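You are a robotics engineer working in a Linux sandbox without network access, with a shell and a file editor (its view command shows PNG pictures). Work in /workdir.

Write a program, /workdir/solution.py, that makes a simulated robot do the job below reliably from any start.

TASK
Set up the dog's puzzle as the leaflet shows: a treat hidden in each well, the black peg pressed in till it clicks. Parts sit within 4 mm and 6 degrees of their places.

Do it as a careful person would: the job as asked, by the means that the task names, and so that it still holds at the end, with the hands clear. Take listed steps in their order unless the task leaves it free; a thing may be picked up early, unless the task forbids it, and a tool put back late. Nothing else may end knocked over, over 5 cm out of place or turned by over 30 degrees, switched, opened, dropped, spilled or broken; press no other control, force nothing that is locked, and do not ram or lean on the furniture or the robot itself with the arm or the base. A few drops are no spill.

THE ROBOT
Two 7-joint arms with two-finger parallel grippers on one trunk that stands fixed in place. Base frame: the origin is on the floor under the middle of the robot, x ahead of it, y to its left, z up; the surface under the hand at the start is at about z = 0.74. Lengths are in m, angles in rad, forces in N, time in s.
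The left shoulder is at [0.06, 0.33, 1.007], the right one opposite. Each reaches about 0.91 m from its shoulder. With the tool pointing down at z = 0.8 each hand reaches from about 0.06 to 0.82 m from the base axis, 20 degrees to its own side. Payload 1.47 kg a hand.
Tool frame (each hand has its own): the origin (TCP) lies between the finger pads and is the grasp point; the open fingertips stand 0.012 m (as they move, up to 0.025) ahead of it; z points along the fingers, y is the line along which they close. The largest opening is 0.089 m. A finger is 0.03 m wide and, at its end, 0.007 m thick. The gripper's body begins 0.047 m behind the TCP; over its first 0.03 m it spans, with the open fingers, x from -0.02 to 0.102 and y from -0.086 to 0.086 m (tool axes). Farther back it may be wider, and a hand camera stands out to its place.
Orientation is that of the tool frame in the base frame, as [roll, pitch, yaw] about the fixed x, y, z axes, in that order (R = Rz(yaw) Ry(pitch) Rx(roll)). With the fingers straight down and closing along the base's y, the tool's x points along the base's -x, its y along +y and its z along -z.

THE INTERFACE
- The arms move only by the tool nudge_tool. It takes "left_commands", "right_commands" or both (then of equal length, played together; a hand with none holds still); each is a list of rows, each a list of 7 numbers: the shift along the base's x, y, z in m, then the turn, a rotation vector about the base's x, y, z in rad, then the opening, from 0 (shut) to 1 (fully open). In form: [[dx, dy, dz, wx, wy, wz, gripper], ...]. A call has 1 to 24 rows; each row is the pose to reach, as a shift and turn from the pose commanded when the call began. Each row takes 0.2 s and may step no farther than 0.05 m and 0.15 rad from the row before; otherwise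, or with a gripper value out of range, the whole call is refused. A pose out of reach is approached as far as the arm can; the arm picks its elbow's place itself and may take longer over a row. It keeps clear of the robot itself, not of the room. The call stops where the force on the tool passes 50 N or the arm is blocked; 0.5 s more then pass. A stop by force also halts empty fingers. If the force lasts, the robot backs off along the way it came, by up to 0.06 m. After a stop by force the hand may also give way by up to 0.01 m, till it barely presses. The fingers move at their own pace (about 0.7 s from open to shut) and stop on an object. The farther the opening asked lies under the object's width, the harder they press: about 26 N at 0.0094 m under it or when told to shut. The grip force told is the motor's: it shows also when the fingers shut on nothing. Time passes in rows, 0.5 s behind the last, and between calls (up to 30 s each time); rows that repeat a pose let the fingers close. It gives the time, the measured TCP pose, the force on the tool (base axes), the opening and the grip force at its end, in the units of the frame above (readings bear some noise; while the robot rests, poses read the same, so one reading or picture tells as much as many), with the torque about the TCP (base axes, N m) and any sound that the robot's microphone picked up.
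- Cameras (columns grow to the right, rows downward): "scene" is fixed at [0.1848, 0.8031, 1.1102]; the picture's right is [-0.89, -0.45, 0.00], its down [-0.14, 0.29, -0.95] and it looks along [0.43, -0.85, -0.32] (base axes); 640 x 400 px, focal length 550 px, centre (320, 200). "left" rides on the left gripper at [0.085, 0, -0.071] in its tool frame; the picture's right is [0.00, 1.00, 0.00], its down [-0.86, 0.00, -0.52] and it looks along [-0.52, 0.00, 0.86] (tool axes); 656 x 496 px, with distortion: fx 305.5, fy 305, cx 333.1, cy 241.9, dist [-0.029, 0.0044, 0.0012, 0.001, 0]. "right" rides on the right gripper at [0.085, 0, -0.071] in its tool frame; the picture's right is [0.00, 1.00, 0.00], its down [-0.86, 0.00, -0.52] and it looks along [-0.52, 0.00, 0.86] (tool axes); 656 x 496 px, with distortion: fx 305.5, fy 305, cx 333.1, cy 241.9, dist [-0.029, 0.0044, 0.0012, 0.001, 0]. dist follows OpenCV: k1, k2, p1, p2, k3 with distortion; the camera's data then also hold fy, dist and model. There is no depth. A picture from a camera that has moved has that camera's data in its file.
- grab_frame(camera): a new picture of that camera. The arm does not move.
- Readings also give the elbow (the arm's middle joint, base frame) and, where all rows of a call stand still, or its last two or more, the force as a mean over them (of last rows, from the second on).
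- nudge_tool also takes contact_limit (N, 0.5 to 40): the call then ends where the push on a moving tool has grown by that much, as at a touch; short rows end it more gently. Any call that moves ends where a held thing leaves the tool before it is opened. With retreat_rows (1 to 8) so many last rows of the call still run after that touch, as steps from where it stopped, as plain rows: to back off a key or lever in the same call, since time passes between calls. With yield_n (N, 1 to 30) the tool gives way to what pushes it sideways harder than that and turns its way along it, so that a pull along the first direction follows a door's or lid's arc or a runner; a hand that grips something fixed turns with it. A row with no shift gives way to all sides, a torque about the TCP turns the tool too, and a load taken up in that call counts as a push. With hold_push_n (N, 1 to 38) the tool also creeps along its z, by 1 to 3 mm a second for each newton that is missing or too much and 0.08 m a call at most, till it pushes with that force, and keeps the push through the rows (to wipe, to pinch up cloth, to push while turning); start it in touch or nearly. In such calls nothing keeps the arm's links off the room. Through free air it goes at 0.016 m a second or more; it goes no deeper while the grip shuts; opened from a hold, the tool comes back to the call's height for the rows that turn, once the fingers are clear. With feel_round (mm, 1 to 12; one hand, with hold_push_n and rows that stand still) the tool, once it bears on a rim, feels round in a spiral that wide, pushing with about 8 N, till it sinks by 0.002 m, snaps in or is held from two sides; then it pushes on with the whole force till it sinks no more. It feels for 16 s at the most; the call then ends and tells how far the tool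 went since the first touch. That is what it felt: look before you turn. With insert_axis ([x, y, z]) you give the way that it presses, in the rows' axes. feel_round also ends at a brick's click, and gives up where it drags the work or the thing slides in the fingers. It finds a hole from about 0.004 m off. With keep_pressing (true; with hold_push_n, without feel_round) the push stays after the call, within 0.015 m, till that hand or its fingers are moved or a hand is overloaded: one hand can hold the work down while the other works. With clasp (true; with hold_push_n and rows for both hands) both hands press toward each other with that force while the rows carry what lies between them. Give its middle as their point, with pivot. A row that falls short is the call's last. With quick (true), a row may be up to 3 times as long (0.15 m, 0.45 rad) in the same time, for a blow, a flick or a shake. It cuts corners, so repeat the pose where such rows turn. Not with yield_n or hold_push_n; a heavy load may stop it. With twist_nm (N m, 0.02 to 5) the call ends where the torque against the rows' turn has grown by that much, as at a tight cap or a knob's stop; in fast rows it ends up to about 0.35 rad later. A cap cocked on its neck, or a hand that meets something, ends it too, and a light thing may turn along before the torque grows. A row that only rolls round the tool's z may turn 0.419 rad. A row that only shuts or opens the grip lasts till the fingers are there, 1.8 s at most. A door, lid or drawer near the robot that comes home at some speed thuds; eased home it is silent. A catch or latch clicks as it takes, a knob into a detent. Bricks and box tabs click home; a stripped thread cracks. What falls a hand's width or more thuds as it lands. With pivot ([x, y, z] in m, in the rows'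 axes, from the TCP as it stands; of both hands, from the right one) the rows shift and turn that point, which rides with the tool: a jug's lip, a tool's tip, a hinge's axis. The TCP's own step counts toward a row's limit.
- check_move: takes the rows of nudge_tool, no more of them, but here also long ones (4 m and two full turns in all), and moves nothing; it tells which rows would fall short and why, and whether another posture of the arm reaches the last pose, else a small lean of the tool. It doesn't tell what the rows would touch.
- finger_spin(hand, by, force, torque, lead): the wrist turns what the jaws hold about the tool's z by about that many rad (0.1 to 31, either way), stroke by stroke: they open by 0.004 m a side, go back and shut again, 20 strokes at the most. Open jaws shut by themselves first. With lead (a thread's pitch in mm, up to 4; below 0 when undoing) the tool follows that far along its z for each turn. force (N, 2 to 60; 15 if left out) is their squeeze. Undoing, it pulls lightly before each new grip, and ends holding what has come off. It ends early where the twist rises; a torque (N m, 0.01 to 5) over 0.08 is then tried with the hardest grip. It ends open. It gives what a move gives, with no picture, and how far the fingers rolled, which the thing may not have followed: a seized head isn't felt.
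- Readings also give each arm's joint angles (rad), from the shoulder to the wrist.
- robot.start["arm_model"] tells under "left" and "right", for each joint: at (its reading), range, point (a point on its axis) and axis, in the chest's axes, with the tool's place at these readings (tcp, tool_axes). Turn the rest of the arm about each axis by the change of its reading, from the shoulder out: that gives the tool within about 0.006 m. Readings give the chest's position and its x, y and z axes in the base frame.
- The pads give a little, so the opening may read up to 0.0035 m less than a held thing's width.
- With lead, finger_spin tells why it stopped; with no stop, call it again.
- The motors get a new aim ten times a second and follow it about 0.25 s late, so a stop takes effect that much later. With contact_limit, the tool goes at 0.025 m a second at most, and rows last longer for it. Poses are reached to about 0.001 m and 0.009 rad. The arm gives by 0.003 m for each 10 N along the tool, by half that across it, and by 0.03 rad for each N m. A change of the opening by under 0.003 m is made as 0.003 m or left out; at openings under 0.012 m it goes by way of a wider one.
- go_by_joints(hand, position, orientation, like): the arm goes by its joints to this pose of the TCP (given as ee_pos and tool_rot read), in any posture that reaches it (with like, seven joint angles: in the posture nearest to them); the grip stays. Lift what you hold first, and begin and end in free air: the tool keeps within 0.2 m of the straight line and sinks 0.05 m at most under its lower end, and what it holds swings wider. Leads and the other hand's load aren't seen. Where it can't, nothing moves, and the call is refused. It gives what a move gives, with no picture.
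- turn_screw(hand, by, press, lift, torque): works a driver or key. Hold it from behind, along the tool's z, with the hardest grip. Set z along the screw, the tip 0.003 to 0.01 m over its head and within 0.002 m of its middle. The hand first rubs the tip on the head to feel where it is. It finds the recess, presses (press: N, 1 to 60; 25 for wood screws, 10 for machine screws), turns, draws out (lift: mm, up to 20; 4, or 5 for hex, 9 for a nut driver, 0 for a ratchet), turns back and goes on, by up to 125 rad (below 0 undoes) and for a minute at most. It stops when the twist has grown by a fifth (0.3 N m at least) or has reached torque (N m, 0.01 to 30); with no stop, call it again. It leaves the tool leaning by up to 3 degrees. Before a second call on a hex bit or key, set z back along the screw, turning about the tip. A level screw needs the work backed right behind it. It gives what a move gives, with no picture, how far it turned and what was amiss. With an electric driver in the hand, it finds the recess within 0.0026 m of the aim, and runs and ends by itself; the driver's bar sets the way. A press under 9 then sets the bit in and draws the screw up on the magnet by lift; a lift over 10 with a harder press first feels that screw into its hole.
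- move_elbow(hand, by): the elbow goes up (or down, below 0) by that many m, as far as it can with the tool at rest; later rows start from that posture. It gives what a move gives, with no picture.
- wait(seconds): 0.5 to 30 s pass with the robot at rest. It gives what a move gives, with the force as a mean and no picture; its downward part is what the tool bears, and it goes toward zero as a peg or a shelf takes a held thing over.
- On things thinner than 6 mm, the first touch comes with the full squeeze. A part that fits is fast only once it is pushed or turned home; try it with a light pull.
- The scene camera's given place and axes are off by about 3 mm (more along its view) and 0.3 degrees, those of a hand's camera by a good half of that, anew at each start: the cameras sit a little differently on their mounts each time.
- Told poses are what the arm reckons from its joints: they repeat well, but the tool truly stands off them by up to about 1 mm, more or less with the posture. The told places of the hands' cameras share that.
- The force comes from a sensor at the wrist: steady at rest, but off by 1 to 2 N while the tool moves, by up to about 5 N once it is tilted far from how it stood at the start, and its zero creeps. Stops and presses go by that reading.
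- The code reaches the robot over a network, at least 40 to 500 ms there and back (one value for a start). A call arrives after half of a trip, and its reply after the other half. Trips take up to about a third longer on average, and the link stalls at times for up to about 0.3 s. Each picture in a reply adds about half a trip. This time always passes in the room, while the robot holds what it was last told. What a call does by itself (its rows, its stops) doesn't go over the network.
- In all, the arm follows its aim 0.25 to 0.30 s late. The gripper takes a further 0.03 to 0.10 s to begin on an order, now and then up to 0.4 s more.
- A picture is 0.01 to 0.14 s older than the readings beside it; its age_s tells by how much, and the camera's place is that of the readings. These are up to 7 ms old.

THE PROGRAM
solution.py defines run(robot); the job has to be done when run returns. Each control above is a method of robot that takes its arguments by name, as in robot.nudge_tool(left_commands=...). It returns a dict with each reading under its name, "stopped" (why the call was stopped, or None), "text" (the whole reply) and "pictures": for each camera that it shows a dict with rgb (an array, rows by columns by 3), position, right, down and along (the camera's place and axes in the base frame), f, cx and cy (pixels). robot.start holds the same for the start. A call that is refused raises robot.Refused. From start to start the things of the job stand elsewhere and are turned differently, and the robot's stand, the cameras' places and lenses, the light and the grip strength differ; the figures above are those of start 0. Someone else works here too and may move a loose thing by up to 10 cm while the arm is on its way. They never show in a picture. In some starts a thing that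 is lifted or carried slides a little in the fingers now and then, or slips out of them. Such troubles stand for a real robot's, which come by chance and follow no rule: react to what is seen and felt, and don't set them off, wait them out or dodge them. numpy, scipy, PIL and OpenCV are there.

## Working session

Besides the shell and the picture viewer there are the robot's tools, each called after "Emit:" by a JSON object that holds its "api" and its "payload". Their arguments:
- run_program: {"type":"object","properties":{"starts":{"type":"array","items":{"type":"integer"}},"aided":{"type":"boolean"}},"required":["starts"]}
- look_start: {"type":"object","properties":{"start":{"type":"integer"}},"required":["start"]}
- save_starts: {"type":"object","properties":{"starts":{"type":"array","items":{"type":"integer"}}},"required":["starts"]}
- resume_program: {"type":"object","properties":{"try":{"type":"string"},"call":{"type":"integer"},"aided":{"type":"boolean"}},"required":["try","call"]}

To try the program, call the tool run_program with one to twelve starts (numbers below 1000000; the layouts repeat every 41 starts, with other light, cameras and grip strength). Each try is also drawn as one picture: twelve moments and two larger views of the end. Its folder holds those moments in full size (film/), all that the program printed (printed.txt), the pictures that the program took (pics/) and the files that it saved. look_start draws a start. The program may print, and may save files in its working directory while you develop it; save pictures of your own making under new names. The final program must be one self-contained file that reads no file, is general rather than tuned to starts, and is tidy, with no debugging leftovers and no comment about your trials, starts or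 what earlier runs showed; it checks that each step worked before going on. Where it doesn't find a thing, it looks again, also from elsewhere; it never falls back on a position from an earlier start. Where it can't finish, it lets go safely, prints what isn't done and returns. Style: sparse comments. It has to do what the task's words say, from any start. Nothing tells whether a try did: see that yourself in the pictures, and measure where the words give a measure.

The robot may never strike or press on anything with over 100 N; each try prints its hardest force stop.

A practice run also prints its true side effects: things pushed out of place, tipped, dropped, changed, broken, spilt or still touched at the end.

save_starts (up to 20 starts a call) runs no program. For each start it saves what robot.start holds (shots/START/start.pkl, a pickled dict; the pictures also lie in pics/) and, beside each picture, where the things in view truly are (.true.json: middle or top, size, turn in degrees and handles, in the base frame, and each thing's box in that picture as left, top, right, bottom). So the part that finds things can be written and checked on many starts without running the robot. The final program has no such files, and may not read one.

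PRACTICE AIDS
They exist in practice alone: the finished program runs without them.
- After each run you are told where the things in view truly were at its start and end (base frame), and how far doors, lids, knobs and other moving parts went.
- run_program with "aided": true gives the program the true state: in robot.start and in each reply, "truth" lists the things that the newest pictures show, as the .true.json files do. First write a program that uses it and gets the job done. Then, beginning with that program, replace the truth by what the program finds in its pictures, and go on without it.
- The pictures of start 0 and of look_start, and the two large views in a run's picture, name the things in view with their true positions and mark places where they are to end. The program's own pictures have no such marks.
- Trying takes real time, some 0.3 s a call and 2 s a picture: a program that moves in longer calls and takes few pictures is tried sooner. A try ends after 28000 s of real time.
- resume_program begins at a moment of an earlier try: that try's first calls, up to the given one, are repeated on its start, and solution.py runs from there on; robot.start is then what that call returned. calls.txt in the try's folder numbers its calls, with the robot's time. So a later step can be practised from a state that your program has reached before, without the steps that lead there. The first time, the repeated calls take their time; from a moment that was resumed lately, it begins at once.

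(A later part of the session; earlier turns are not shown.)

```bash
cd /workdir; cat src/d_arm.py src/e_places.py src/f_scene.py
```

```text
# ---------------------------------------------------------------- room to move

def grid(xs, ys, zs, counts):
    axes = [np.linspace(*span, n) for span, n in zip((xs, ys, zs), counts)]
    return MM * np.stack(np.meshgrid(*axes), -1).reshape(-1, 3)


HAND_POINTS = np.vstack([grid((-24, 24), (-50, 50), (-45, -45), (3, 5, 1)),
                         grid((-55, -55), (-25, 25), (-116, -72), (1, 3, 3)),
                         grid((72, 108), (-20, 20), (-95, -57), (3, 3, 2)),
                         lathe((40, -135), (45, -190), (50, -240), sides=10)])


def finger_points(opening):
    """Points on the fingers' ends, and on their linkage."""
    w, t = opening / 2 / MM, fingertip(opening) / MM
    tips = np.vstack([grid((-15, 15), (w, w + 7), (t, t), (7, 3, 1)),
                      grid((-15, 15), (w, w + 7), (t - 30, t - 5), (2, 2, 6)),
                      grid((-9, 9), (w + 13, w + 13), (t - 35, t - 15), (3, 1, 3))])
    links = np.vstack([grid((-15, 15), (w + 18, w + 18), (t - 43, t - 43), (2, 1, 1)),
                       grid((-7, 7), (w + 42, w + 42), (t - 58, t - 58), (2, 1, 1))])
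    return [np.vstack([P, P * (1, -1, 1)]) for P in (tips, links)]


class Heights:
    """Height maps of everything on the table: true to size, and with a safety margin."""
    CELL, ORIGIN, SIZE = 0.0015, np.array([-0.3, -0.95]), (1000, 1270)

    def __init__(self, things):
        self.fine = np.full(self.SIZE, TABLE_Z, np.float32)
        pieces = []
        for thing in things:
            if thing.kind == "leaflet":
                pieces += [apply(thing.T, box((0.5 * s - 8, 190), (-216, 216), (0, 0.87 * s + 9)))
                           for s in range(0, 301, 10)]
            else:
                pieces += thing.solid()
        pieces += [box((1070, 1300), (-1000, 1000), (0, 3000)), box((-300, 1300), (-1000, -720), (0, 3000))]
        for piece in sorted(pieces, key=lambda P: P[:, 2].max()):
            corners = np.round((piece[:, 1::-1] - self.ORIGIN[::-1]) / self.CELL * 8).astype(np.int32)
            cv2.fillConvexPoly(self.fine, cv2.convexHull(corners), float(piece[:, 2].max()), cv2.LINE_8, 3)
        self.wide = cv2.dilate(self.fine, cv2.getStructuringElement(cv2.MORPH_ELLIPSE, (15, 15)))

    def under(self, P, wide=False):
        i = np.clip(np.round((P[..., :2] - self.ORIGIN) / self.CELL).astype(int), 0, np.array(self.SIZE) - 1)
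        return (self.wide if wide else self.fine)[i[..., 0], i[..., 1]]

    def gap(self, P, wide=False):
        return (P[..., 2] - self.under(P, wide)).min(-1)


def line(a, b, count):
    """Poses from just after a up to b, for whole batches: (n, count, 6)."""
    a, b = np.broadcast_arrays(np.atleast_2d(a), np.atleast_2d(b))
    return a[:, None] + (b - a)[:, None] * (np.arange(1, count + 1) / count)[:, None]


def raised(pose, by):
    return pose + np.multiply.outer(by, (0, 0, 1, 0, 0, 0))


# ---------------------------------------------------------------- one arm

class Arm:
    def __init__(self, robot, side):
        self.robot, self.side = robot, side
        model, chest = robot.start["arm_model"][side], np.array(robot.start["chest position"])
        self.zero, self.range = np.array(model["at"]), np.array(model["range"])
        self.points, self.tcp = np.array(model["point"]) + chest, np.array(model["tcp"]) + chest
        self.axes = np.array(model["axis"]) / norm(np.array(model["axis"]))[:, None]
        self.tool_axes = np.array(model["tool_axes"]).T
        self.skew = np.cross(np.eye(3), self.axes[:, None])
        self.shoulder = self.points[0]
        self.mount, self.grey, self.other = np.zeros(6), None, None
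        self.widest = robot.start[side + "_opening"]
        self.width = self.widest
        self.read(robot.start)
        self.aim, self.parked_q = self.tool, self.q
        self.load, self.held = None, None

    def read(self, reply):
        self.reply = reply
        self.tool = frame(reply[self.side + "_ee_pos"])
        self.tool[:3, :3] = Rotation.from_euler("xyz", reply[self.side + "_tool_rot"]).as_matrix()
        self.q = np.array(reply[self.side + "_joint angles"])
        self.opening, self.force = reply[self.side + "_opening"], np.array(reply[self.side + "_force"])
        usual = heading(self.tool[:3, 3] - self.shoulder) + self.q[6] * np.sign(self.axes[6, 2])
        yaw = usual + wrap(heading(self.tool[:3, 1]) + PI / 2 - usual)
        self.pose = np.r_[self.tool[:3, 3], yaw, np.arctan2(self.tool[2, 0], -self.tool[2, 2]),
                          -np.arcsin(self.tool[2, 1])]

    def unwound(self, poses):
        """The same poses, with the yaw at which the wrist is least wound up."""
        poses = np.array(poses, float)
        outward = heading(poses[..., :3] - self.shoulder)
        poses[..., 3] = outward + wrap(poses[..., 3] - outward)
        return poses

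    def kinematics(self, q):
        R, t = np.tile(np.eye(3), (len(q), 1, 1)), np.zeros((len(q), 3))
        points, axes = [], []
        for angle, point, axis, K in zip((q - self.zero).T, self.points, self.axes, self.skew):
            points.append(R @ point + t)
            axes.append(R @ axis)
            R = R @ (np.eye(3) + np.sin(angle)[:, None, None] * K + (1 - np.cos(angle))[:, None, None] * (K @ K))
            t = points[-1] - R @ point
        return R @ self.tcp + t, R @ self.tool_axes, np.stack(points, 1), np.stack(axes, 1)

    def solve(self, q, poses, rounds=2, level=0.0):
        """Least joint motion to the poses, as the robot does it; level draws the elbow upright."""
        goal = tool_axes(poses)
        for _ in range(rounds):
            p, R, points, axes = self.kinematics(q)
            miss = np.c_[poses[:, :3] - p, np.cross(R, goal, axis=1).sum(2) / 2]
            J = np.concatenate([np.cross(axes, p[:, None] - points), axes], 2)
            pull = np.zeros_like(q)
            pull[:, 2] = -level * q[:, 2]
            wanted = (miss - (pull[:, None] @ J)[:, 0])[..., None]
            step = J @ np.linalg.solve(J.transpose(0, 2, 1) @ J + 1e-5 * np.eye(6), wanted)
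            q = q + np.clip(pull + step[..., 0], -0.5, 0.5)
        return q

    def skeleton(self, q):
        p, _, points, _ = self.kinematics(q)
        elbow, wrist, flange = points[:, 3], points[:, 4], points[:, 6]
        return np.stack([elbow, (2 * elbow + wrist) / 3, (elbow + 2 * wrist) / 3, wrist,
                         (wrist + flange) / 2, flange, (flange + p) / 2, p], 1)

    def rehearse(self, q, paths, heights, opening):
        """Cost of each path of a batch (infinite where it can't be done), and the joints at its end."""
        q = np.array(np.broadcast_to(q, (len(paths), 7)))
        cost, strain = np.zeros(len(paths)), np.zeros(len(paths))
        tips, links = finger_points(opening)
        bulk = np.vstack([links, HAND_POINTS])
        neighbour = self.other.skeleton(self.other.parked_q[None])[0]

        def margins(q):
            return np.c_[q[:, 5] - 0.2, q[:, 3] - 0.56, 2.98 - q[:, 3],
                         np.minimum(q - self.range[:, 0], self.range[:, 1] - q)[:, [0, 1, 2, 4, 6]] - 0.1]

        least = np.minimum(margins(q) - 0.03, 0)
        for k in range(paths.shape[1]):
            live = np.flatnonzero(np.isfinite(cost))
            if not len(live):
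                break
            poses, before = paths[live, k], q[live]
            q[live] = now = self.solve(before, poses)
            bones, axes = self.skeleton(now), tool_axes(poses).transpose(0, 2, 1)
            fine, coarse = poses[:, None, :3] + tips @ axes, poses[:, None, :3] + bulk @ axes
            room = margins(now)
            ok = ((room > least[live]).all(1) & (norm(bones[:, -1] - poses[:, :3]) < 0.003)
                  & (heights.gap(fine) > 0.0008) & (heights.gap(coarse, True) > 0.008)
                  & (heights.gap(bones[:, :4], True) > 0.08)
                  & (norm(bones[:, :, None] - neighbour).min((1, 2)) > 0.2))
            tight = np.maximum(1 - room / (0.3, 0.3, 0.2, 0.3, 0.3, 0.3, 0.3, 0.6), 0).sum(1)
            tight += 0.5 * (heights.gap(fine, True) < 0) + 0.5 * (heights.gap(coarse, True) < 0.02)
            strain[live] = np.maximum(strain[live], tight)
            cost[live] += np.where(ok, 0.1 * abs(now - before) @ (1, 1, 2, 1, 2, 1, 1), np.inf)
        return cost + strain, q

    def nudge(self, tools, **options):
        turn = self.aim[:3, :3].T
        rows = [[*(T[:3, 3] - self.aim[:3, 3]), *Rotation.from_matrix(T[:3, :3] @ turn).as_rotvec(),
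                 self.width / self.widest] for T in tools]
        reply = self.robot.nudge_tool(**{self.side + "_commands": np.array(rows).tolist()}, **options)
        self.read(reply)
        self.other.read(reply)
        slack = inverse(tools[-1]) @ self.tool
        turned = Rotation.from_matrix(slack[:3, :3]).as_rotvec()
        arrived = not reply["stopped"] and norm(slack[:3, 3]) < 0.004 and norm(turned) < 0.03
        self.aim = tools[-1] @ frame(0.3 * slack[:3, 3], 0.3 * turned) if arrived else self.tool
        return arrived

    def follow(self, path, step=0.03, **options):
        """Moves through the poses; tells whether the tool got to the last."""
        path = np.vstack([self.pose, path])
        legs = np.diff(path, axis=0)
        along = np.r_[0, np.cumsum(np.maximum(norm(legs[:, :3]) / step, norm(legs[:, 3:]) / 0.125) + 1e-9)]
        marks = np.linspace(0, along[-1], int(np.ceil(along[-1])) + 1)[1:]
        tools = [tool_frame(pose) for pose in np.stack([np.interp(marks, along, column) for column in path.T], 1)]
        tools.append(tools[-1])
        chunks = np.array_split(np.array(tools), -(-len(tools) // 24))
        return all(self.nudge(chunk, **options) for chunk in chunks)

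    def move(self, path, step=0.03, **options):
        if not self.follow(path, step, **options):
            raise Trouble("the %s hand was held up" % self.side)

    def rise(self, by):
        """Goes straight up, slowly at first."""
        self.follow([raised(self.pose, by)], 0.012)

    def grip(self, width):
        self.width = min(width, self.widest)
        self.nudge([self.aim] * 2)

    def look(self, reply=None):
        picture = (reply or self.robot.grab_frame(camera=self.side))["pictures"][self.side]
        view = View(picture, self.tool, self.opening, self.mount, self.grey)
        self.grey = view.grey
        return view

    def straighten(self):
        """Brings the elbow back upright if it has drifted to a side."""
        if abs(self.q[2]) < 0.45:
            return
        like = self.solve(self.q[None], self.pose[None], 30, 0.3)[0]
        if abs(like[2]) < 0.3 and like[5] > 0.3 and abs(like[6]) < 2.9:
            try:
                self.read(self.robot.go_by_joints(
                    hand=self.side, position=self.reply[self.side + "_ee_pos"],
                    orientation=self.reply[self.side + "_tool_rot"], like=like.tolist()))
                self.aim = self.tool
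            except self.robot.Refused:
                pass



# ---------------------------------------------------------------- grasps and places

CARRY = 0.08
# Per kind, in mm: the grip point's height on the thing, its width there, the opening to come with,
# and the height on the thing that the fingers must stay above.
GRIPS = {"treat": (12.5, 17, 28, 7.5), "slider": (28, 21, 42, 16), "lid": (33, 21, 44, 16), "peg": (45, 23, 44, -99)}
TILTS = (0, 0.18, 0.35, 0.5, 0.62, 0.74, 0.84, 0.93)


def grip_point(thing, T=None):
    return apply(thing.T if T is None else T, UP * GRIPS[thing.kind][0] * MM)


def grasps(thing, heights, yaw=0.0):
    """Tool poses that take the thing by its knob, head or upper half, each as deep as there is room for."""
    _, width, opening, floor = np.array(GRIPS[thing.kind]) * MM
    if thing.kind == "treat":
        yaws, tilts = heading(thing.T[:3, 0]) + np.arange(4) * PI / 2, TILTS[:4]
    elif lean(thing.T) < 0.1:
        yaws, tilts = yaw + np.arange(24) * PI / 12, TILTS
    else:
        yaws, tilts = heading(thing.T[:3, 2]) + np.array([0, PI]), TILTS + (-0.18, -0.35, -0.5)
    poses = np.array([[(0, 0, 0, yaw, tilt, 0)] * 10 for tilt in tilts for yaw in yaws], float)
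    axes, tilt = tool_axes(poses), poses[..., 4]
    inward = np.linspace(0.012, 0.003, 10) + 0 * tilt
    on_pad = np.stack([-np.clip(0.02 * tilt, -0.008, 0.008), 0 * tilt, fingertip(width) - inward], -1)
    poses[..., :3] = grip_point(thing) - (axes @ on_pad[..., None])[..., 0]
    tips = poses[..., None, :3] + np.vstack([finger_points(w)[0] for w in (width, opening)]) @ axes.swapaxes(-1, -2)
    own = apply(inverse(thing.T), tips)
    room = (heights.gap(tips) > 0.002) & ((own[..., 2] > floor) | (norm(own[..., :2]) > 0.04)).all(-1)
    return poses[np.arange(len(poses)), room.argmax(1)][room.any(1)]


class Place:
    """A pose to set a thing down in, given in the board's frame or else the base's."""

    def __init__(self, T, board=None, period=None, cost=0.0):
        self.T, self.board, self.period, self.cost = T, board, period, cost

    def pose(self):
        return self.board.T @ self.T if self.board else self.T

    def tools(self, thing, held, near=None):
        """Tool poses that put the thing there, or the one nearest to a yaw; held is its pose in the tool's frame."""
        T, axis = self.pose(), held[:3, 2]
        level = np.array([0, 0, 0, 0, np.arctan2(axis[0], -axis[2]), -np.arcsin(axis[1])])
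        if lean(T) > 0.1:
            yaws, tilts = heading(T[:3, 2]) + np.array([0, PI]), wrap(level[4] + lean(T) * np.array([-1, 1]))
        elif self.period:
            yaws = heading(T[:3, 0]) - heading(tool_axes(level) @ held[:3, 0]) + np.arange(0, 6.2, self.period)
            tilts = level[4]
        else:
            yaws, tilts = (near or 0) + np.arange(18) * PI / 9, level[4]
        poses = np.tile(level, (len(yaws), 1))
        poses[:, 3], poses[:, 4] = (near or 0) + wrap(yaws - (near or 0)), tilts
        poses[:, :3] = T[:3, 3] - tool_axes(poses) @ held[:3, 3]
        if not self.board:
            poses[:, 2] = TABLE_Z - lowest(thing, held, poses)
        return poses if near is None else poses[abs(poses[:, 3] - near).argmin()]


def lowest(thing, held, poses):
    """Height of the held thing's lowest point over the TCP."""
    return (tool_axes(poses)[..., 2, :] @ apply(held, thing.points).T).min(-1)


def on_board(at, z):
    return frame(MM * np.array([*at, z]))


def cruise(start, ends, height):
    """Paths that rise to the height, cross over and come down to the ends."""
    start, ends = np.broadcast_arrays(np.atleast_2d(start), np.atleast_2d(ends))
    a, b = (raised(pose, np.maximum(height - pose[:, 2], 0)) for pose in (start, ends))
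    return np.concatenate([line(start, a, 2), line(a, b, 18), line(b, ends, 3)], 1)


def ease_tilt(paths, share):
    """The same crossings with less tilt in their middle, which spares the wrist."""
    paths = paths.copy()
    paths[:, 2:20, 4] *= 1 - share * np.sin(np.arange(1, 19) * PI / 18) ** 2
    return paths


# ---------------------------------------------------------------- what is where

SURE = {"treat": 0.4, "slider": 0.5, "lid": 0.5, "peg": 0.35, "block": 0.5}
# How far a thing may shift and turn in the fingers, along and about the tool's axes.
PLAY = {"treat": (0.0015, 0.0002, 0.0015, 0.002, 0.02, 0.002), "slider": (0.003, 0.001, 0.003, 0.08, 0.03, 0.08),
        "lid": (0.003, 0.001, 0.003, 0.08, 0.03, 0.08), "peg": (0.001, 0.0007, 0.001, 0.05, 0.03, 0.05)}


class Scene:
    def __init__(self):
        self.board = Thing("board", "board", "timber")
        self.leaflet = Thing("leaflet", "leaflet", "paper")
        self.block = Thing("peg block", "block", "brown")
        self.peg = Thing("peg", "peg", "black")
        self.sliders = {c: Thing(c + " slider", "slider", c) for c in CHANNEL_WELLS}
        self.lids = {c: Thing(c + " lid", "lid", c) for c in ROUND_WELLS}
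        self.parts = [*self.sliders.values(), *self.lids.values(), self.peg]
        self.treats, self.dish = [], []
        self.riding = {}

    def things(self, *but):
        every = [self.board, self.leaflet, self.block, *self.parts, *self.treats]
        return [thing for thing in every if thing.T is not None and thing not in but]

    def heights(self, *but):
        return Heights(self.things(*but))

    def solids(self, *but):
        return [piece for thing in self.things(*but) for piece in thing.solid()]

    def backdrop(self):
        return self.solids(self.block, *self.parts, *self.treats)

    def in_front(self, thing, view, T=None):
        """Pieces of other things that may hide part of this one."""
        eye, middle = view.T[:3, 3], apply(thing.T if T is None else T, thing.middle)
        pieces = [piece for piece in self.solids(thing, self.board, self.leaflet)
                  if norm(piece.mean(0) - eye) < norm(middle - eye)]
        if self.over_board(middle) and middle[2] < TABLE_Z + 0.052:
            return pieces + [apply(self.board.T, rail) for rail in RAILS]
        return pieces

    def over_board(self, p):
        return (abs(apply(inverse(self.board.T), p)[:2]) < (0.15, 0.095)).all()

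    def record(self, thing, T):
        thing.T, thing.missing = T, False
        self.riding.pop(thing, None)
        if self.over_board(thing.centre):
            self.riding[thing] = inverse(self.board.T) @ T

    def set_board(self, T):
        self.board.T, self.board.missing = T, False
        for thing, pose in self.riding.items():
            thing.T = T @ pose

    def track_board(self, view):
        T, share, count = fit(self.board, self.board.T, [view], (0.004, 0.004, 0.0005, 0.0005, 0.0005, 0.02),
                              (10, 6, 3, 3), self.solids(self.board, self.leaflet))
        if share < 0.5 or count < 60:
            self.board.missing = True
            raise Trouble("the board is not where it was")
        self.set_board(frame(T[:3, 3], UP * heading(T[:3, 0])))

    def note(self, view):
        """Records the loose things that the picture shows on the table."""
        for thing in self.parts + [self.block]:
            if thing in self.riding:
                continue
            for score, T in spot(thing, view, self.backdrop())[:1]:
                moved = thing.T is not None and 0.01 < norm(apply(T, thing.middle) - thing.centre) < 0.13
                if score > thing.score or (moved and score > SURE[thing.kind] + 0.2):
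                    thing.score, thing.T = score, T
        for score, T in spot(Thing("treat", "treat", "brown"), view, self.solids(*self.treats)):
            same = [treat for treat in self.treats if norm(treat.T[:2, 3] - T[:2, 3]) < 0.02]
            if not same and score > 0.5:
                same = [Thing("treat", "treat", "brown")]
                self.treats += same
            if same and score > same[0].score:
                same[0].score, same[0].T = score, T

    def sight(self, thing, view, spread=FLAT):
        """Measures a thing that should show in the picture."""
        about = frame(thing.centre)
        turns = {"slider": (0, PI / 2), "peg": (0, PI), "treat": (0, PI / 4)}.get(thing.kind, (0,))
        starts = [about @ frame(w=UP * turn) @ inverse(about) @ thing.T for turn in turns]
        score, T = best_fit(thing, starts, [view], spread, (12, 8, 5, 3, 3), self.in_front(thing, view))
        if score < SURE[thing.kind]:
            thing.missing = True
            raise Trouble("the %s is not where it was expected" % thing.name)
        self.record(thing, T)

    def sight_load(self, arm, view):
        """Measures how the held thing sits in the fingers."""
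        about = view.tool @ frame(grip_point(arm.load, arm.held))
        T, share, _ = fit(arm.load, view.tool @ arm.held, [view], PLAY[arm.load.kind], (14, 10, 6, 4, 3, 2), (), about)
        if share > 0.55:
            arm.held = inverse(view.tool) @ T
        arm.load.T = arm.tool @ arm.held

    def offset(self, thing, home):
        """A thing's shift from a pose on the board, in the board's axes."""
        return (inverse(self.board.T @ home) @ thing.T)[:3, 3]
```

```bash
cd /workdir; cat src/g_motion.py src/h_job.py src/z_dev.py
```

```text
# ---------------------------------------------------------------- getting about

class Mover(Scene):
    def __init__(self, robot):
        super().__init__()
        self.left, self.right = self.arms = Arm(robot, "left"), Arm(robot, "right")
        self.left.other, self.right.other = self.right, self.left
        self.random, self.setbacks = np.random.default_rng(0), 0

    def by_nearness(self, point):
        return sorted(self.arms, key=lambda arm: norm(point - arm.shoulder))

    def route(self, arm, ends, height, heights, opening, q=None, start=None, then=None):
        """Rehearses crossings to the ends and the paths that follow them; returns costs, paths and joints."""
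        direct = cruise(arm.pose if start is None else start, ends, height)
        q = np.broadcast_to(arm.q if q is None else q, (len(direct), 7))
        paths = np.concatenate([direct, ease_tilt(direct, 0.85)])
        whole = paths if then is None else np.concatenate([paths, np.concatenate([then, then])], 1)
        cost, q = arm.rehearse(np.concatenate([q, q]), whole, heights, opening)
        best = cost.reshape(2, -1).argmin(0) * len(direct) + np.arange(len(direct))
        # After a setback, other ways than the cheapest get their turn.
        variety = 0.4 * min(max(self.setbacks - 1, 0), 3) * self.random.random(len(best))
        return cost[best] + variety, paths[best], q[best]

    def go(self, arm, ends, extra=0.0):
        """Takes the empty hand to the cheapest of the ends."""
        cost, paths, _ = self.route(arm, arm.unwound(ends), TABLE_Z + 0.12, self.heights(), arm.width)
        if not np.isfinite(cost).any():
            raise Trouble("the %s hand found no way" % arm.side)
        arm.move(paths[(cost + extra).argmin()], 0.04)
        arm.straighten()

    def park(self, arm):
        aside = np.array([0.36, 0.46 * np.sign(arm.shoulder[1]), 1.0])
        if norm(arm.pose[:3] - aside) > 0.01:
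            self.go(arm, [(*aside, yaw, 0, 0) for yaw in np.linspace(-1.5, 1.5, 7)])
            arm.parked_q = arm.q

    def view_of(self, arm, point, distance, turn=None, width=1.0):
        """A picture from as straight above the point as is handy, turned from the arm's outward direction."""
        self.park(arm.other)
        outward = heading(np.array(point) - arm.shoulder)
        turns = np.linspace(-2, 2, 9) if turn is None else turn + np.array([0, -0.3, 0.3])
        ends = np.array([(0, 0, 0, outward + by, tilt, 0) for by in turns for tilt in (-0.25, 0, 0.2, 0.4, 0.6, 0.8)])
        angle = CAMERA_PITCH - 0.13
        ends[:, :3] = point - tool_axes(ends) @ (CAMERA + distance * np.array([-np.sin(angle), 0, np.cos(angle)]))
        arm.width = min(width, arm.widest)
        self.go(arm, ends, 2 * abs(ends[:, 4] - angle) + 0.2 * abs(ends[:, 3] - outward - (turn or 0)))
        return arm.look()

    def approaches(self, arm, thing, heights, shift=None):
        """Grasps, with the cost, path and joints of getting over each and of lifting or shifting from there."""
        poses = arm.unwound(grasps(thing, heights).reshape(-1, 6))
        if not len(poses):
            return poses, np.zeros(0), None, None
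        overs = raised(poses, 0.05)
        ends = poses if shift is None else poses + np.r_[shift, 0, 0, 0]
        then = np.concatenate([line(overs, poses, 4), line(poses, ends, 1 if shift is None else 8),
                               line(ends, raised(ends, 0.05), 1)], 1)
        cost, paths, joints = self.route(arm, overs, TABLE_Z + 0.11, heights, GRIPS[thing.kind][2] * MM, then=then)
        return poses, cost + 1.5 * abs(poses[:, 4]), paths, joints

    def deliveries(self, arm, thing, places, starts, joints, helds, heights):
        """Ways from the starts to the places, as (cost, start's index, place, path), cheapest first."""
        ways = [(i, place, end) for i, held in enumerate(helds) for place in places
                for end in arm.unwound(place.tools(thing, held)) if abs(end[4]) < 1.0]
        if not ways:
            return []
        index, owners, ends = zip(*ways)
        index, ends = np.array(index), np.array(ends)
        height = np.array([TABLE_Z + CARRY - lowest(thing, helds[i], line(starts[i], end, 4)[0]).min()
                           for i, _, end in ways])
        cost, paths, _ = self.route(arm, ends, height, heights, (GRIPS[thing.kind][1] + 6) * MM,
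                                    joints[index], starts[index])
        cost += 1.5 * abs(ends[:, 4]) + [place.cost for place in owners]
        if thing.kind == "peg":
            cost += 3 * (ends[:, 4] > 0.6)      # from above, the head hides the shaft
        return [(cost[k], index[k], owners[k], paths[k]) for k in np.argsort(cost) if np.isfinite(cost[k])]

    def plan(self, thing, places, arms=None):
        """The best way to bring the thing to one of the places: cost, arm, path to the thing and grasp."""
        heights, best = self.heights(thing), (np.inf, None, None, None)
        for arm in arms or self.by_nearness(thing.centre):
            if best[0] < 3:
                break
            poses, cost, paths, joints = self.approaches(arm, thing, heights)
            order = np.argsort(cost)[:np.isfinite(cost).sum()]
            for first in range(0, len(order), 12):
                some = order[first:first + 12]
                if cost[some[0]] + 0.8 > best[0]:
                    break
                helds = [inverse(tool_frame(pose)) @ thing.T for pose in poses[some]]
                for more, k, _, _ in self.deliveries(arm, thing, places, paths[some, -1], joints[some], helds, heights):
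                    if more + cost[some[k]] < best[0]:
                        best = (more + cost[some[k]], arm, paths[some[k]], poses[some[k]])
        return best

    def free_spots(self, thing, arm):
        """Clear places on the table, handiest for the arm first."""
        heights, ring = self.heights(thing), lathe((0, 0), (25, 0), (50, 0), (70, 0), sides=16)
        spots = np.array([(x, y, TABLE_Z) for x in np.arange(0.3, 0.8, 0.03) for y in np.arange(-0.54, 0.5, 0.03)])
        clear = heights.gap(spots[:, None] + ring, True) > -0.001
        for point in self.dish:
            clear &= norm(spots[:, :2] - point[:2]) > 0.11
        spots = spots[clear]
        handy = norm(spots[:, :2] - arm.shoulder[:2] * (1, 0.8) - (0.47, 0))
        chosen = []
        for spot_at in spots[np.argsort(handy)]:
            if all(norm(spot_at - other) > 0.1 for other in chosen):
                chosen.append(spot_at)
        return chosen[:3]

    def stages(self, thing, place):
        """Places on the table from which the thing can be brought to its place, at the cost of that."""
        was, stages = thing.T, []
        around = np.arange(12) * PI / 6
        for arm in self.by_nearness(thing.centre):
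            for spot_at in self.free_spots(thing, arm):
                for turn in [leaning(yaw, PEG_LEAN) for yaw in around] if thing.kind == "peg" else [np.eye(4)]:
                    thing.T = frame(spot_at) @ resting(thing, turn)
                    stages.append(Place(thing.T, cost=self.plan(thing, [place], [arm])[0]))
                    if thing.kind in ("lid", "slider") and lean(was) > 1:
                        # Let go at a slant, it falls back on its foot.
                        stages += [Place(thing.T @ leaning(yaw, 0.75), cost=stages[-1].cost) for yaw in around]
                thing.T = was
                if thing.kind == "peg" and min(stage.cost for stage in stages) < 5:
                    return [stage for stage in stages if np.isfinite(stage.cost)]
        return [stage for stage in stages if np.isfinite(stage.cost)]


# ---------------------------------------------------------------- the job

# How far over its place, in mm, a thing is just clear of the board.
CLEAR = {"treat": 9, "slider": 13, "lid": 11, "peg": 16}
# The sliders end a little deeper than their wells' middles, which leaves the peg's head room.
SLIDER_ENDS = {"green": -110.3, "orange": -59.6, "purple": -9.0}
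LOOKOUTS = [(0.45, 0.22), (0.78, 0.22), (0.78, -0.3), (0.45, -0.35), (0.55, -0.05), (0.4, 0.42), (0.6, -0.52)]


class Job(Mover):
    def __init__(self, robot):
        super().__init__(robot)
        self.robot = robot
        self.filled = set()
        self.clicked = False

    # ------------------------------------------------------------ looking round

    def lookouts(self, first=()):
        for point, distance in [*first, *(((x, y, TABLE_Z), 0.36) for x, y in LOOKOUTS)]:
            arm = self.by_nearness(np.array(point))[0]
            try:
                yield arm, self.view_of(arm, point, distance)
            except Trouble:
                self.back_off()

    def survey(self):
        views = [arm.look(self.robot.start) for arm in self.arms]
        self.leaflet.T = spot_leaflet(views)
        self.board.T = max(map(spot_board, views), key=lambda pair: pair[0])[1]
        for arm in self.arms:
            self.park(arm)
        self.find_board()
        for arm in (self.right, self.left):
            self.calibrate(arm)
        for view, arm in zip(views, self.arms):
            view.remount(arm.mount)
            self.note(view)
        for _, view in self.lookouts():
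            views.append(view)
            self.note(view)
            if len(self.treats) >= 6 and all(thing.score > SURE[thing.kind] for thing in self.parts + [self.block]):
                break
        self.leaflet.T = spot_leaflet(views)
        if self.leaflet.T is not None:
            self.leaflet.T = fit(self.leaflet, self.leaflet.T, views, (0.02, 0.02, 0, 0, 0, 0.05))[0]
        self.dish = [treat.centre for treat in self.treats]

    def find_board(self):
        for _, view in self.lookouts([] if self.board.T is None else [(self.board.centre, 0.33)]):
            score, T = spot_board(view)
            if score > 0.6:
                T, share, _ = fit(self.board, T, [view])
                if share > 0.55:
                    return self.set_board(T)
        raise Trouble("the board was not found")

    def calibrate(self, arm):
        for _ in range(3):
            views = [self.view_of(arm, self.board.centre, 0.24, turn) for turn in (-1.5, 0, 1.5)]
            mount, match = calibrate(self.board, views)
            if match > 0.6:
                arm.mount = mount
                return self.track_board(views[1])
            self.find_board()
        raise Trouble("the board could not be measured")

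    def locate(self, thing):
        """Finds a thing that has been moved or has fallen, however it lies."""
        first = [] if thing.T is None else [(np.r_[thing.centre[:2], TABLE_Z + 0.02], d) for d in (0.24, 0.36)]
        self.riding.pop(thing, None)
        thing.T = None
        ground = Heights([self.board])
        for arm, view in self.lookouts(first):
            others = self.solids(self.board)
            if thing.kind == "treat":
                others += [apply(self.board.T, rail) for rail in RAILS]
            for score, T in spot(thing, view, others, ground)[:3]:
                if self.examine(arm, thing, T):
                    return
        raise Trouble("the %s was not found" % thing.name)

    def examine(self, arm, thing, T):
        """Measures a thing in any pose from two sides; tells whether it is there."""
        middle = apply(T, thing.middle)
        arm = self.by_nearness(middle)[0]
        views = [self.view_of(arm, middle, 0.2, turn) for turn in (-1.0, 1.0)]
        starts = [T] + [frame(middle - apply(S, thing.middle)) @ S for S in resting_poses(thing, True)]
        score, T = best_fit(thing, starts, views, LOOSE, (14, 10, 6, 4, 3), self.in_front(thing, views[1], T))
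        if score > SURE[thing.kind]:
            self.record(thing, T)
        return score > SURE[thing.kind]

    # ------------------------------------------------------------ taking and setting down

    def take(self, arm, thing, path, grasp):
        """Closes the fingers on the thing."""
        _, width, opening, _ = np.array(GRIPS[thing.kind]) * MM
        self.park(arm.other)
        arm.width = opening
        arm.move(path, 0.04)
        view = arm.look()
        self.sight(thing, view)
        found, thing.score = thing.T, 1.0
        self.note(view)
        thing.T = found
        poses = grasps(thing, self.heights(thing), grasp[3]).reshape(-1, 6)
        poses[:, 3] = grasp[3] + wrap(poses[:, 3] - grasp[3])
        change = norm(poses[:, :3] - grasp[:3]) / 0.02 + abs(poses[:, 3] - grasp[3]) / 0.4 + 10 * abs(poses[:, 4] - grasp[4])
        if not len(poses) or change.min() > 1:
            raise Trouble("the %s has shifted" % thing.name)
        grasp = poses[change.argmin()]
        arm.move([raised(grasp, 0.045), raised(grasp, 0.022)], 0.015)
        arm.move([grasp], 0.004, contact_limit=5)
        arm.grip(0)
        if abs(arm.opening - width + 0.0015) > 0.004:
            raise Trouble("the fingers did not close on the %s" % thing.name)
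        held = inverse(arm.tool) @ thing.T
        arm.load, arm.held = thing, frame((0, -grip_point(thing, held)[1], 0)) @ held
        self.riding.pop(thing, None)

    def carry(self, arm, path, step=0.03, **options):
        """Moves with a load; tells whether the tool got to the end."""
        arrived = arm.follow(path, step, **options)
        thing = arm.load
        thing.T = arm.tool @ arm.held
        if not arrived:
            arm.grip(0)
        if arm.opening < (GRIPS[thing.kind][1] - 7) * MM:
            arm.load, thing.missing = None, True
            raise Trouble("the %s slipped out of the fingers" % thing.name)
        return arrived

    def release(self, arm):
        thing, arm.load = arm.load, None
        self.record(thing, arm.tool @ arm.held)
        arm.grip((GRIPS[thing.kind][1] + 6) * MM)
        arm.rise(0.06)

    def set_down(self, arm, places):
        thing = arm.load
        ways = self.deliveries(arm, thing, places, arm.pose[None], arm.q[None], [arm.held], self.heights(thing))
        if not ways:
            raise Trouble("there is no way to bring the %s" % thing.name)
        _, _, place, path = ways[0]
        goal, clear = path[-1], CLEAR[thing.kind] * MM if place.board else 0.008
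        if not self.carry(arm, [*path[:20], raised(goal, clear + 0.022)]):
            raise Trouble("the %s hand was held up" % arm.side)
        for _ in range(4):
            view = arm.look()
            self.sight_load(arm, view)
            if place.board:
                self.track_board(view)
            goal = place.tools(thing, arm.held, goal[3])
            self.carry(arm, [raised(goal, arm.pose[2] - goal[2]), raised(goal, clear)], 0.01)
            self.carry(arm, [goal], 0.002, contact_limit=4)
            if arm.pose[2] - goal[2] < 0.003:
                return self.release(arm)
            self.carry(arm, [raised(arm.pose, goal[2] + clear + 0.004 - arm.pose[2])], 0.005)
        raise Trouble("the %s would not go down" % thing.name)

    def bring(self, thing, place):
        """Brings a thing to a place, by way of the table where one grasp won't do; returns the arm."""
        for _ in range(3):
            if thing.T is None or thing.missing:
                self.locate(thing)
            places = [place]
            cost, arm, path, grasp = self.plan(thing, places)
            if cost > 6:
                stages = self.stages(thing, place)
                staged = self.plan(thing, stages) if stages and min(s.cost for s in stages) < cost - 1 else (np.inf,)
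                if np.isfinite(staged[0]):
                    places, (cost, arm, path, grasp) = stages, staged
            if arm is None:
                break
            self.take(arm, thing, path, grasp)
            self.carry(arm, [raised(arm.pose, 0.03)], 0.01)
            self.set_down(arm, places)
            if places[0] is place:
                return arm
            thing.missing = lean(thing.T) > 0.1 and thing.kind != "peg"
        raise Trouble("there is no way to bring the %s" % thing.name)

    def back_off(self):
        """Sets down what is held and lifts the hands clear."""
        for arm in self.arms:
            if arm.load:
                thing = arm.load
                turns = [leaning(yaw, PEG_LEAN) for yaw in np.arange(8) * PI / 4] if thing.kind == "peg" else [np.eye(4)]
                try:
                    self.set_down(arm, [Place(frame(at) @ turn) for at in self.free_spots(thing, arm) for turn in turns])
                except Trouble:
                    if arm.load:
                        arm.follow([raised(arm.pose, TABLE_Z - arm.pose[2])], 0.003, contact_limit=4)
                        self.release(arm)
                thing.missing = True
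            if arm.pose[2] < TABLE_Z + 0.11:
                if arm.width < arm.opening:
                    arm.grip(arm.opening + 0.008)
                arm.rise(TABLE_Z + 0.12 - arm.pose[2])

    # ------------------------------------------------------------ the leaflet's steps

    def fill(self, colour):
        well = {**CHANNEL_WELLS, **ROUND_WELLS}[colour]
        for treat in [treat for treat in self.treats if treat.missing]:
            self.treats.remove(treat)
            self.locate(treat)
            self.treats.append(treat)
        treat = min(self.treats, key=lambda treat: norm(treat.centre - self.board.centre))
        arm = self.bring(treat, Place(on_board(well, FLOOR - 5), self.board, PI / 2))
        self.treats.remove(treat)
        self.riding.pop(treat)
        self.track_board(self.view_of(arm, (self.board.T @ on_board(well, FLOOR))[:3, 3], 0.17, width=0.045))

    def slide(self, colour):
        slider, home = self.sliders[colour], on_board((SLIDER_ENDS[colour], CHANNEL_Y), FLOOR)
        for _ in range(4):
            if slider.T is None or slider.missing:
                self.locate(slider)
            along, across, up = self.offset(slider, home)
            if abs(across) > 0.004 or abs(up) > 0.003 or lean(slider.T) > 0.1 or not -0.05 < along < 0.26:
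                self.bring(slider, Place(on_board(BAY, FLOOR), self.board, PI))
            elif abs(along) > 0.0015:
                self.shift(slider, home)
            else:
                return
        raise Trouble("the %s is not in its place" % slider.name)

    def shift(self, slider, home):
        """Moves a slider along the channel by its knob."""
        heights, ways = self.heights(slider), []
        for arm in self.arms:
            poses, cost, paths, _ = self.approaches(arm, slider, heights, -self.offset(slider, home)[0] * self.board.T[:3, 0])
            if np.isfinite(cost).any():
                ways.append((cost.min() + (norm(arm.pose[:3] - slider.centre) > 0.15), arm, paths[cost.argmin()], poses[cost.argmin()]))
        if not ways:
            raise Trouble("there is no way to shift the %s" % slider.name)
        _, arm, path, grasp = min(ways, key=lambda way: way[0])
        self.take(arm, slider, path, grasp)
        slider.T = arm.tool @ arm.held
        shift = np.r_[self.board.T[:2, :2] @ -self.offset(slider, home)[:2], 0.0005, 0, 0, 0]
        start = arm.pose
        for part in line(start, start + shift, 3)[0]:
            if not self.carry(arm, [part], 0.005, contact_limit=8):
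                break
        self.release(arm)
        view = arm.look()
        self.track_board(view)
        self.sight(slider, view)

    def lock(self):
        arm = self.bring(self.peg, Place(on_board(PEG_HOLE, FLOOR - 12), self.board))
        top = (self.board.T @ on_board(PEG_HOLE, FLOOR + 42))[:3, 3]
        self.view_of(arm, top, 0.17, width=0.045)
        arm.width = 0
        ends = np.array([(0, 0, 0, yaw, tilt, 0) for yaw in np.arange(12) * PI / 6 for tilt in TILTS])
        ends[:, :3] = top + 0.006 * UP - tool_axes(ends) @ (0, 0, fingertip(0)) + 0.015 * tool_axes(ends)[..., 0] * (ends[:, 4:5] > 0)
        self.go(arm, ends, 4 * ends[:, 4])
        arm.look()
        arm.follow([raised(arm.pose, -0.035)], 0.003, contact_limit=3)
        for _ in range(10):
            arm.nudge([frame(-0.0007 * UP) @ arm.aim, frame(-0.0015 * UP) @ arm.aim])
            if arm.force[2] > 33:
                break
        arm.rise(0.06)
        self.record(self.peg, self.board.T @ on_board(PEG_HOLE, 1))
        self.view_of(arm, top, 0.17, width=0.045)

    def cover(self, colour):
        lid, home = self.lids[colour], on_board(ROUND_WELLS[colour], FLOOR - 7)
        for _ in range(3):
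            if lid.T is not None and not lid.missing and norm(self.offset(lid, home)) < 0.003 and lean(lid.T) < 0.06:
                return
            view = self.bring(lid, Place(home, self.board)).look()
            self.track_board(view)
            self.sight(lid, view, (0.003, 0.003, 0.002, 0.05, 0.05, 0))
        raise Trouble("the %s is not in its place" % lid.name)

    def insist(self, step, *args):
        for self.setbacks in range(8):
            try:
                if self.board.missing:
                    self.find_board()
                return step(*args)
            except Trouble as trouble:
                print("Trying again:", trouble)
                self.back_off()
        raise Trouble("gave up")

    def work(self):
        self.survey()
        for colour in CHANNEL_WELLS:
            self.insist(self.fill, colour)
        for colour in CHANNEL_WELLS:
            self.insist(self.slide, colour)
        self.insist(self.lock)
        for colour in ROUND_WELLS:
            self.insist(self.fill, colour)
        for colour in ROUND_WELLS:
            self.insist(self.cover, colour)
        self.view_of(self.left, self.board.centre, 0.27)
        self.park(self.left)


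def run(robot):
    Job(robot).work()


# ======== dev tail
import time as _time, sys as _sys, pickle as _pickle
np.set_printoptions(precision=2, suppress=True, linewidth=220)
_looks = []
class _Spy:
    def __init__(s, r):
        s.r, s.start, s.Refused, s.n, s.truth, s.t, s.k = r, r.start, r.Refused, 0, r.start.get('truth'), 0, 0
    def __getattr__(s, name):
        def call(**k):
            f = _sys._getframe(1); chain = []
            while f and len(chain) < 2:
                n = f.f_code.co_name
                if not n.startswith(('<', '_')) and n not in ('nudge', 'follow', 'move', 'look', 'carry', 'go', 'lookouts'): chain.append(n)
                f = f.f_back
            s.n += 1; chain = '<'.join(chain)
            o = getattr(s.r, name)(**k)
            if o.get('truth'): s.truth = o['truth']
            side = k.get('hand') or k.get('camera') or ('left' if 'left_commands' in k else 'right')
            opts = {a: b for a, b in k.items() if not a.endswith('commands') and a not in ('position', 'orientation', 'like')}
            if name == 'grab_frame': s.k += 1; s.chain = chain; print('#%d LOOK %d %s %s' % (s.n, s.k, side, chain))
            else:
                extra = {a: b for a, b in o.items() if not a.startswith(('left', 'right', 'chest', 'stopped in')) and a not in ('text', 'pictures', 'time', 'truth') and b}
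                if 'stopped' in extra: extra['stopped'] = extra['stopped'].split('; the commanded')[0]
                print('#%d t%.0f %s %s' % (s.n, o['time'], side[0], chain), opts or '', np.array(o[side + '_ee_pos']) * 1000, 'F', o[side + '_force'], 'op %.1f' % (o[side + '_opening'] * 1000), extra or '')
                odd = [l for l in o['text'].split('\n') if not l.startswith(('left', 'right', 'chest', 'time', 'stopped in'))]
                if odd: print('    TEXT', odd[:4])
            return o
        return call
_NAMES = {'board': 'puzzle board', 'treat': 'dog treat', 'peg': 'locking peg'}
def _cmp(thing, T=None):
    T = thing.T if T is None else T
    if T is None: return 'None'
    c = apply(T, thing.middle)
    out = '%s %s yaw %.1f lean %.1f' % (thing.name, c * 1000, np.degrees(heading(T[:3, 0])), np.degrees(lean(T)))
    ts = [t for t in (_spy.truth or []) if t['name'] == _NAMES.get(thing.name, thing.name)]
    if ts:
        t = min(ts, key=lambda t: norm(c - t['centre']))
        out += ' | err %s yaw %s tilt %s' % ((c - t['centre']) * 1000, t['yaw'], t['tilt'])
    return out
def _after(name, show):
    f = getattr(Job, name)
    def _g(self, *a, **k):
        global _job; _job = self
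        try: r = f(self, *a, **k)
        except Trouble: print('   ', name, 'FAILED', _last, _best); raise
        text = show(self, r, *a)
        if text: print('   ', name, text)
        return r
    setattr(Job, name, _g)
_fit, _best_fit, _look, _last, _best, _job = fit, best_fit, Arm.look, '', '', None
def fit(thing, *a, **k):
    global _last
    r = _fit(thing, *a, **k); _last = '(%.2f %d)' % r[1:]; return r
def best_fit(*a, **k):
    global _best
    r = _best_fit(*a, **k); _best = '[%.2f]' % r[0]; return r
def _l(arm, reply=None):
    v = _look(arm, reply)
    if reply is None:
        _looks.append(dict(side=arm.side, tool=arm.tool, opening=arm.opening, mount=arm.mount, grey=arm.grey, truth=_spy.truth, chain=_spy.chain, n=_spy.n,
                           things=[(t.name, t.T) for t in _job.things()] if _job else [], load=arm.load and arm.load.name, held=arm.held))
    return v
Arm.look = _l
_after('sight', lambda J, r, thing, *a: '%s %s' % (_best, _cmp(thing)))
_after('sight_load', lambda J, r, arm, view: '%s grip %s axis %s %s' % (_last, grip_point(arm.load, arm.held) * 1000, arm.held[:3, 2], _cmp(arm.load)))
_after('track_board', lambda J, r, *a: '%s %s' % (_last, _cmp(J.board)))
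_after('examine', lambda J, r, arm, thing, T: '%s %s %s' % (r, _best, _cmp(thing)))
_after('calibrate', lambda J, r, arm: str(arm.mount * 1000))
_after('park', lambda J, r, arm: '')
_after('survey', lambda J, r: '\n      '.join(['%.2f ' % t.score + _cmp(t) for t in J.things()]))
_after('plan', lambda J, r, thing, places, arms=None: '' if arms else '%s %s cost %.2f %s' % (r[1] and r[1].side, thing.name, r[0], r[3]))
_after('stages', lambda J, r, *a: str(np.sort([s.cost for s in r])[:12]))
_run = run
def run(robot):
    global _spy
    _spy = _Spy(robot); t0 = _time.time()
    try: _run(_spy)
    finally:
        _pickle.dump(_looks, open('looks.pkl', 'wb'))
        print('.\n' * 30 + 'real %.0f cpu %.0f' % (_time.time() - t0, _time.process_time()))
```

```bash
cd /workdir; ls runs runs/007_start2 runs/007_start2/* | head -80; cat tools/runs.py tools/show.py tools/vis.py tools/lay.py
```

```text
runs/007_start2/calls.txt
runs/007_start2/film.png
runs/007_start2/looks.pkl
runs/007_start2/printed.txt
runs/007_start2/solution.py

runs:
002_start1
003_start0
004_start0
005_start0
006_start0
007_start0
007_start1
007_start2

runs/007_start2:
calls.txt
film
film.png
looks.pkl
pics
printed.txt
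solution.py

runs/007_start2/film:
00_0s.png
01_33s.png
02_69s.png
03_96s.png
04_123s.png
05_173s.png
06_215s.png
07_303s.png
08_381s.png
09_476s.png
10_654s.png
11_708s.png

runs/007_start2/pics:
000_left.json
000_left.png
000_right.json
000_right.png
000_scene.json
000_scene.png
006_right.json
006_right.png
010_right.json
010_right.png
012_right.json
012_right.png
015_right.json
015_right.png
019_left.json
019_left.png
021_left.json
021_left.png
025_left.json
025_left.png
028_left.json
028_left.png
030_left.json
030_left.png
036_right.json
036_right.png
040_left.json
040_left.png
048_left.json
048_left.png
055_left.json
055_left.png
058_left.json
058_left.png
065_left.json
065_left.png
073_left.json
073_left.png
075_left.json
075_left.png
from vis import *
import pickle
class Run:
    def __init__(s,name):
        s.dir='/workdir/runs/'+name; s.L=pickle.load(open(s.dir+'/looks.pkl','rb'))
        s.files=[f[:-4] for f in sorted(glob.glob(s.dir+'/pics/*.png'),key=lambda f:int(os.path.basename(f).split('_')[0])) if '/000_' not in f]
    def __getitem__(s,k): return s.L[k-1]
    def view(s,k,mount=None):
        l=s[k]; return View(cam.load(s.files[k-1]),l['tool'],l['opening'],l['mount'] if mount is None else mount,l['grey'])
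    def thing(s,k,name):
        kind={'board':'board','peg':'peg','treat':'treat','peg block':'block'}.get(name,name.split()[-1])
        t=Thing(name,kind,{'board':'timber','peg':'black','treat':'brown','block':'brown'}.get(kind,name.split()[0])); t.T=dict(s[k]['things'])[name]; return t
    def truth(s,k,name):
        name={'board':'puzzle board','treat':'dog treat','peg':'locking peg'}.get(name,name)
        return [t for t in s[k]['truth'] if t['name']==name]
def label(im,t):
    cv2.putText(im,str(t),(4,16),0,.55,(0,0,0),3); cv2.putText(im,str(t),(4,16),0,.55,(255,255,255),1); return im
from runs import *
cols=int(sys.argv[1]); zoom=float(sys.argv[2]); size=int(sys.argv[3]); ims=[]
for a in sys.argv[4:]:
    if '_' in a: R=Run(a); continue
    v=R.view(int(a)); ims.append(label(draw(v,[],((333,275 if zoom>1 else 248),248/zoom),size,False),R.dir[-10:]+' '+a))
sheet(ims,cols)
import sys,json,glob,os
sys.path.insert(0,'/workdir/tools')
import cam
exec(compile(''.join(open(f).read() for f in sorted(glob.glob('/workdir/src/[a-y]_*.py'))),'/workdir/solution.py','exec'))
NOM=np.eye(4); NOM[:3,:3]=np.array([[0,1,0],[-.856,0,-.517],[-.517,0,.856]]).T; NOM[:3,3]=[0.0847,0,-0.0702]
def view(path,opening=.0888,grey=None,mount=np.zeros(6)):
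    p=cam.load(path); T=frame(p['position']); T[:3,:3]=np.array([p['right'],p['down'],p['along']]).T
    return View(p,T@inverse(NOM),opening,mount,grey)
def draw(v,items=(),crop=None,size=400,hand=True):
    im=np.clip(v.rgb[:,:,::-1]*125,0,255).astype(np.uint8); M=np.array([[1.,0,0],[0,1,0]])
    if crop is not None:
        c,h=crop; s=size/(2*h); M=np.array([[s,0,size/2-s*c[0]],[0,s,size/2-s*c[1]]]); im=cv2.warpAffine(im,M,(size,size),flags=cv2.INTER_CUBIC)
    im=np.ascontiguousarray(im)
    if hand:
        for k in cv2.findContours(v.hand.astype(np.uint8),cv2.RETR_LIST,1)[0]: cv2.polylines(im,[(k[:,0]*M[0,0]+M[:,2]).astype(np.int32)],True,(0,160,255),1)
    for th,T in items:
        for c,sd,ps in th.outlines:
            P,n=v.outline([apply(T,p) for p in ps],.0007)
            for u in v.project(P)*M[0,0]+M[:,2]:
                if 0<=u[0]<im.shape[1]-1 and 0<=u[1]<im.shape[0]-1: im[int(u[1]+.5),int(u[0]+.5)]=(255,255,255)
    return im
def sheet(ims,cols,name='a'):
    ims=list(ims); ims+=[ims[0]*0]*(-len(ims)%cols)
    cv2.imwrite(f'/workdir/view/{name}.png',np.vstack([np.hstack(ims[i:i+cols]) for i in range(0,len(ims),cols)]))
np.set_printoptions(precision=2,suppress=True,linewidth=200)
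import json,glob,pickle,sys,numpy as np
def truth(s):
    d={}
    for c in ['scene','left','right']:
        for t in json.load(open(f'/workdir/shots/{s}/pics/000_{c}.true.json'))['things']:
            d[(t['name'],tuple(t['centre']))]=t
    return list(d.values())
if __name__=='__main__':
  for s in range(int(sys.argv[1]),int(sys.argv[2])):
    st=pickle.load(open(f'/workdir/shots/{s}/start.pkl','rb'))
    print(s,st['left_ee_pos'],st['right_ee_pos'],st['pictures']['scene']['position'],st['chest position'])
    for t in sorted(truth(s),key=lambda t:t['name']):
        if t['name']!='dog treat': print('   ',t['name'],t['centre'],t['size'],t['yaw'],t['tilt'])
    print('    treats',sum(t['name']=='dog treat' for t in truth(s)))
```

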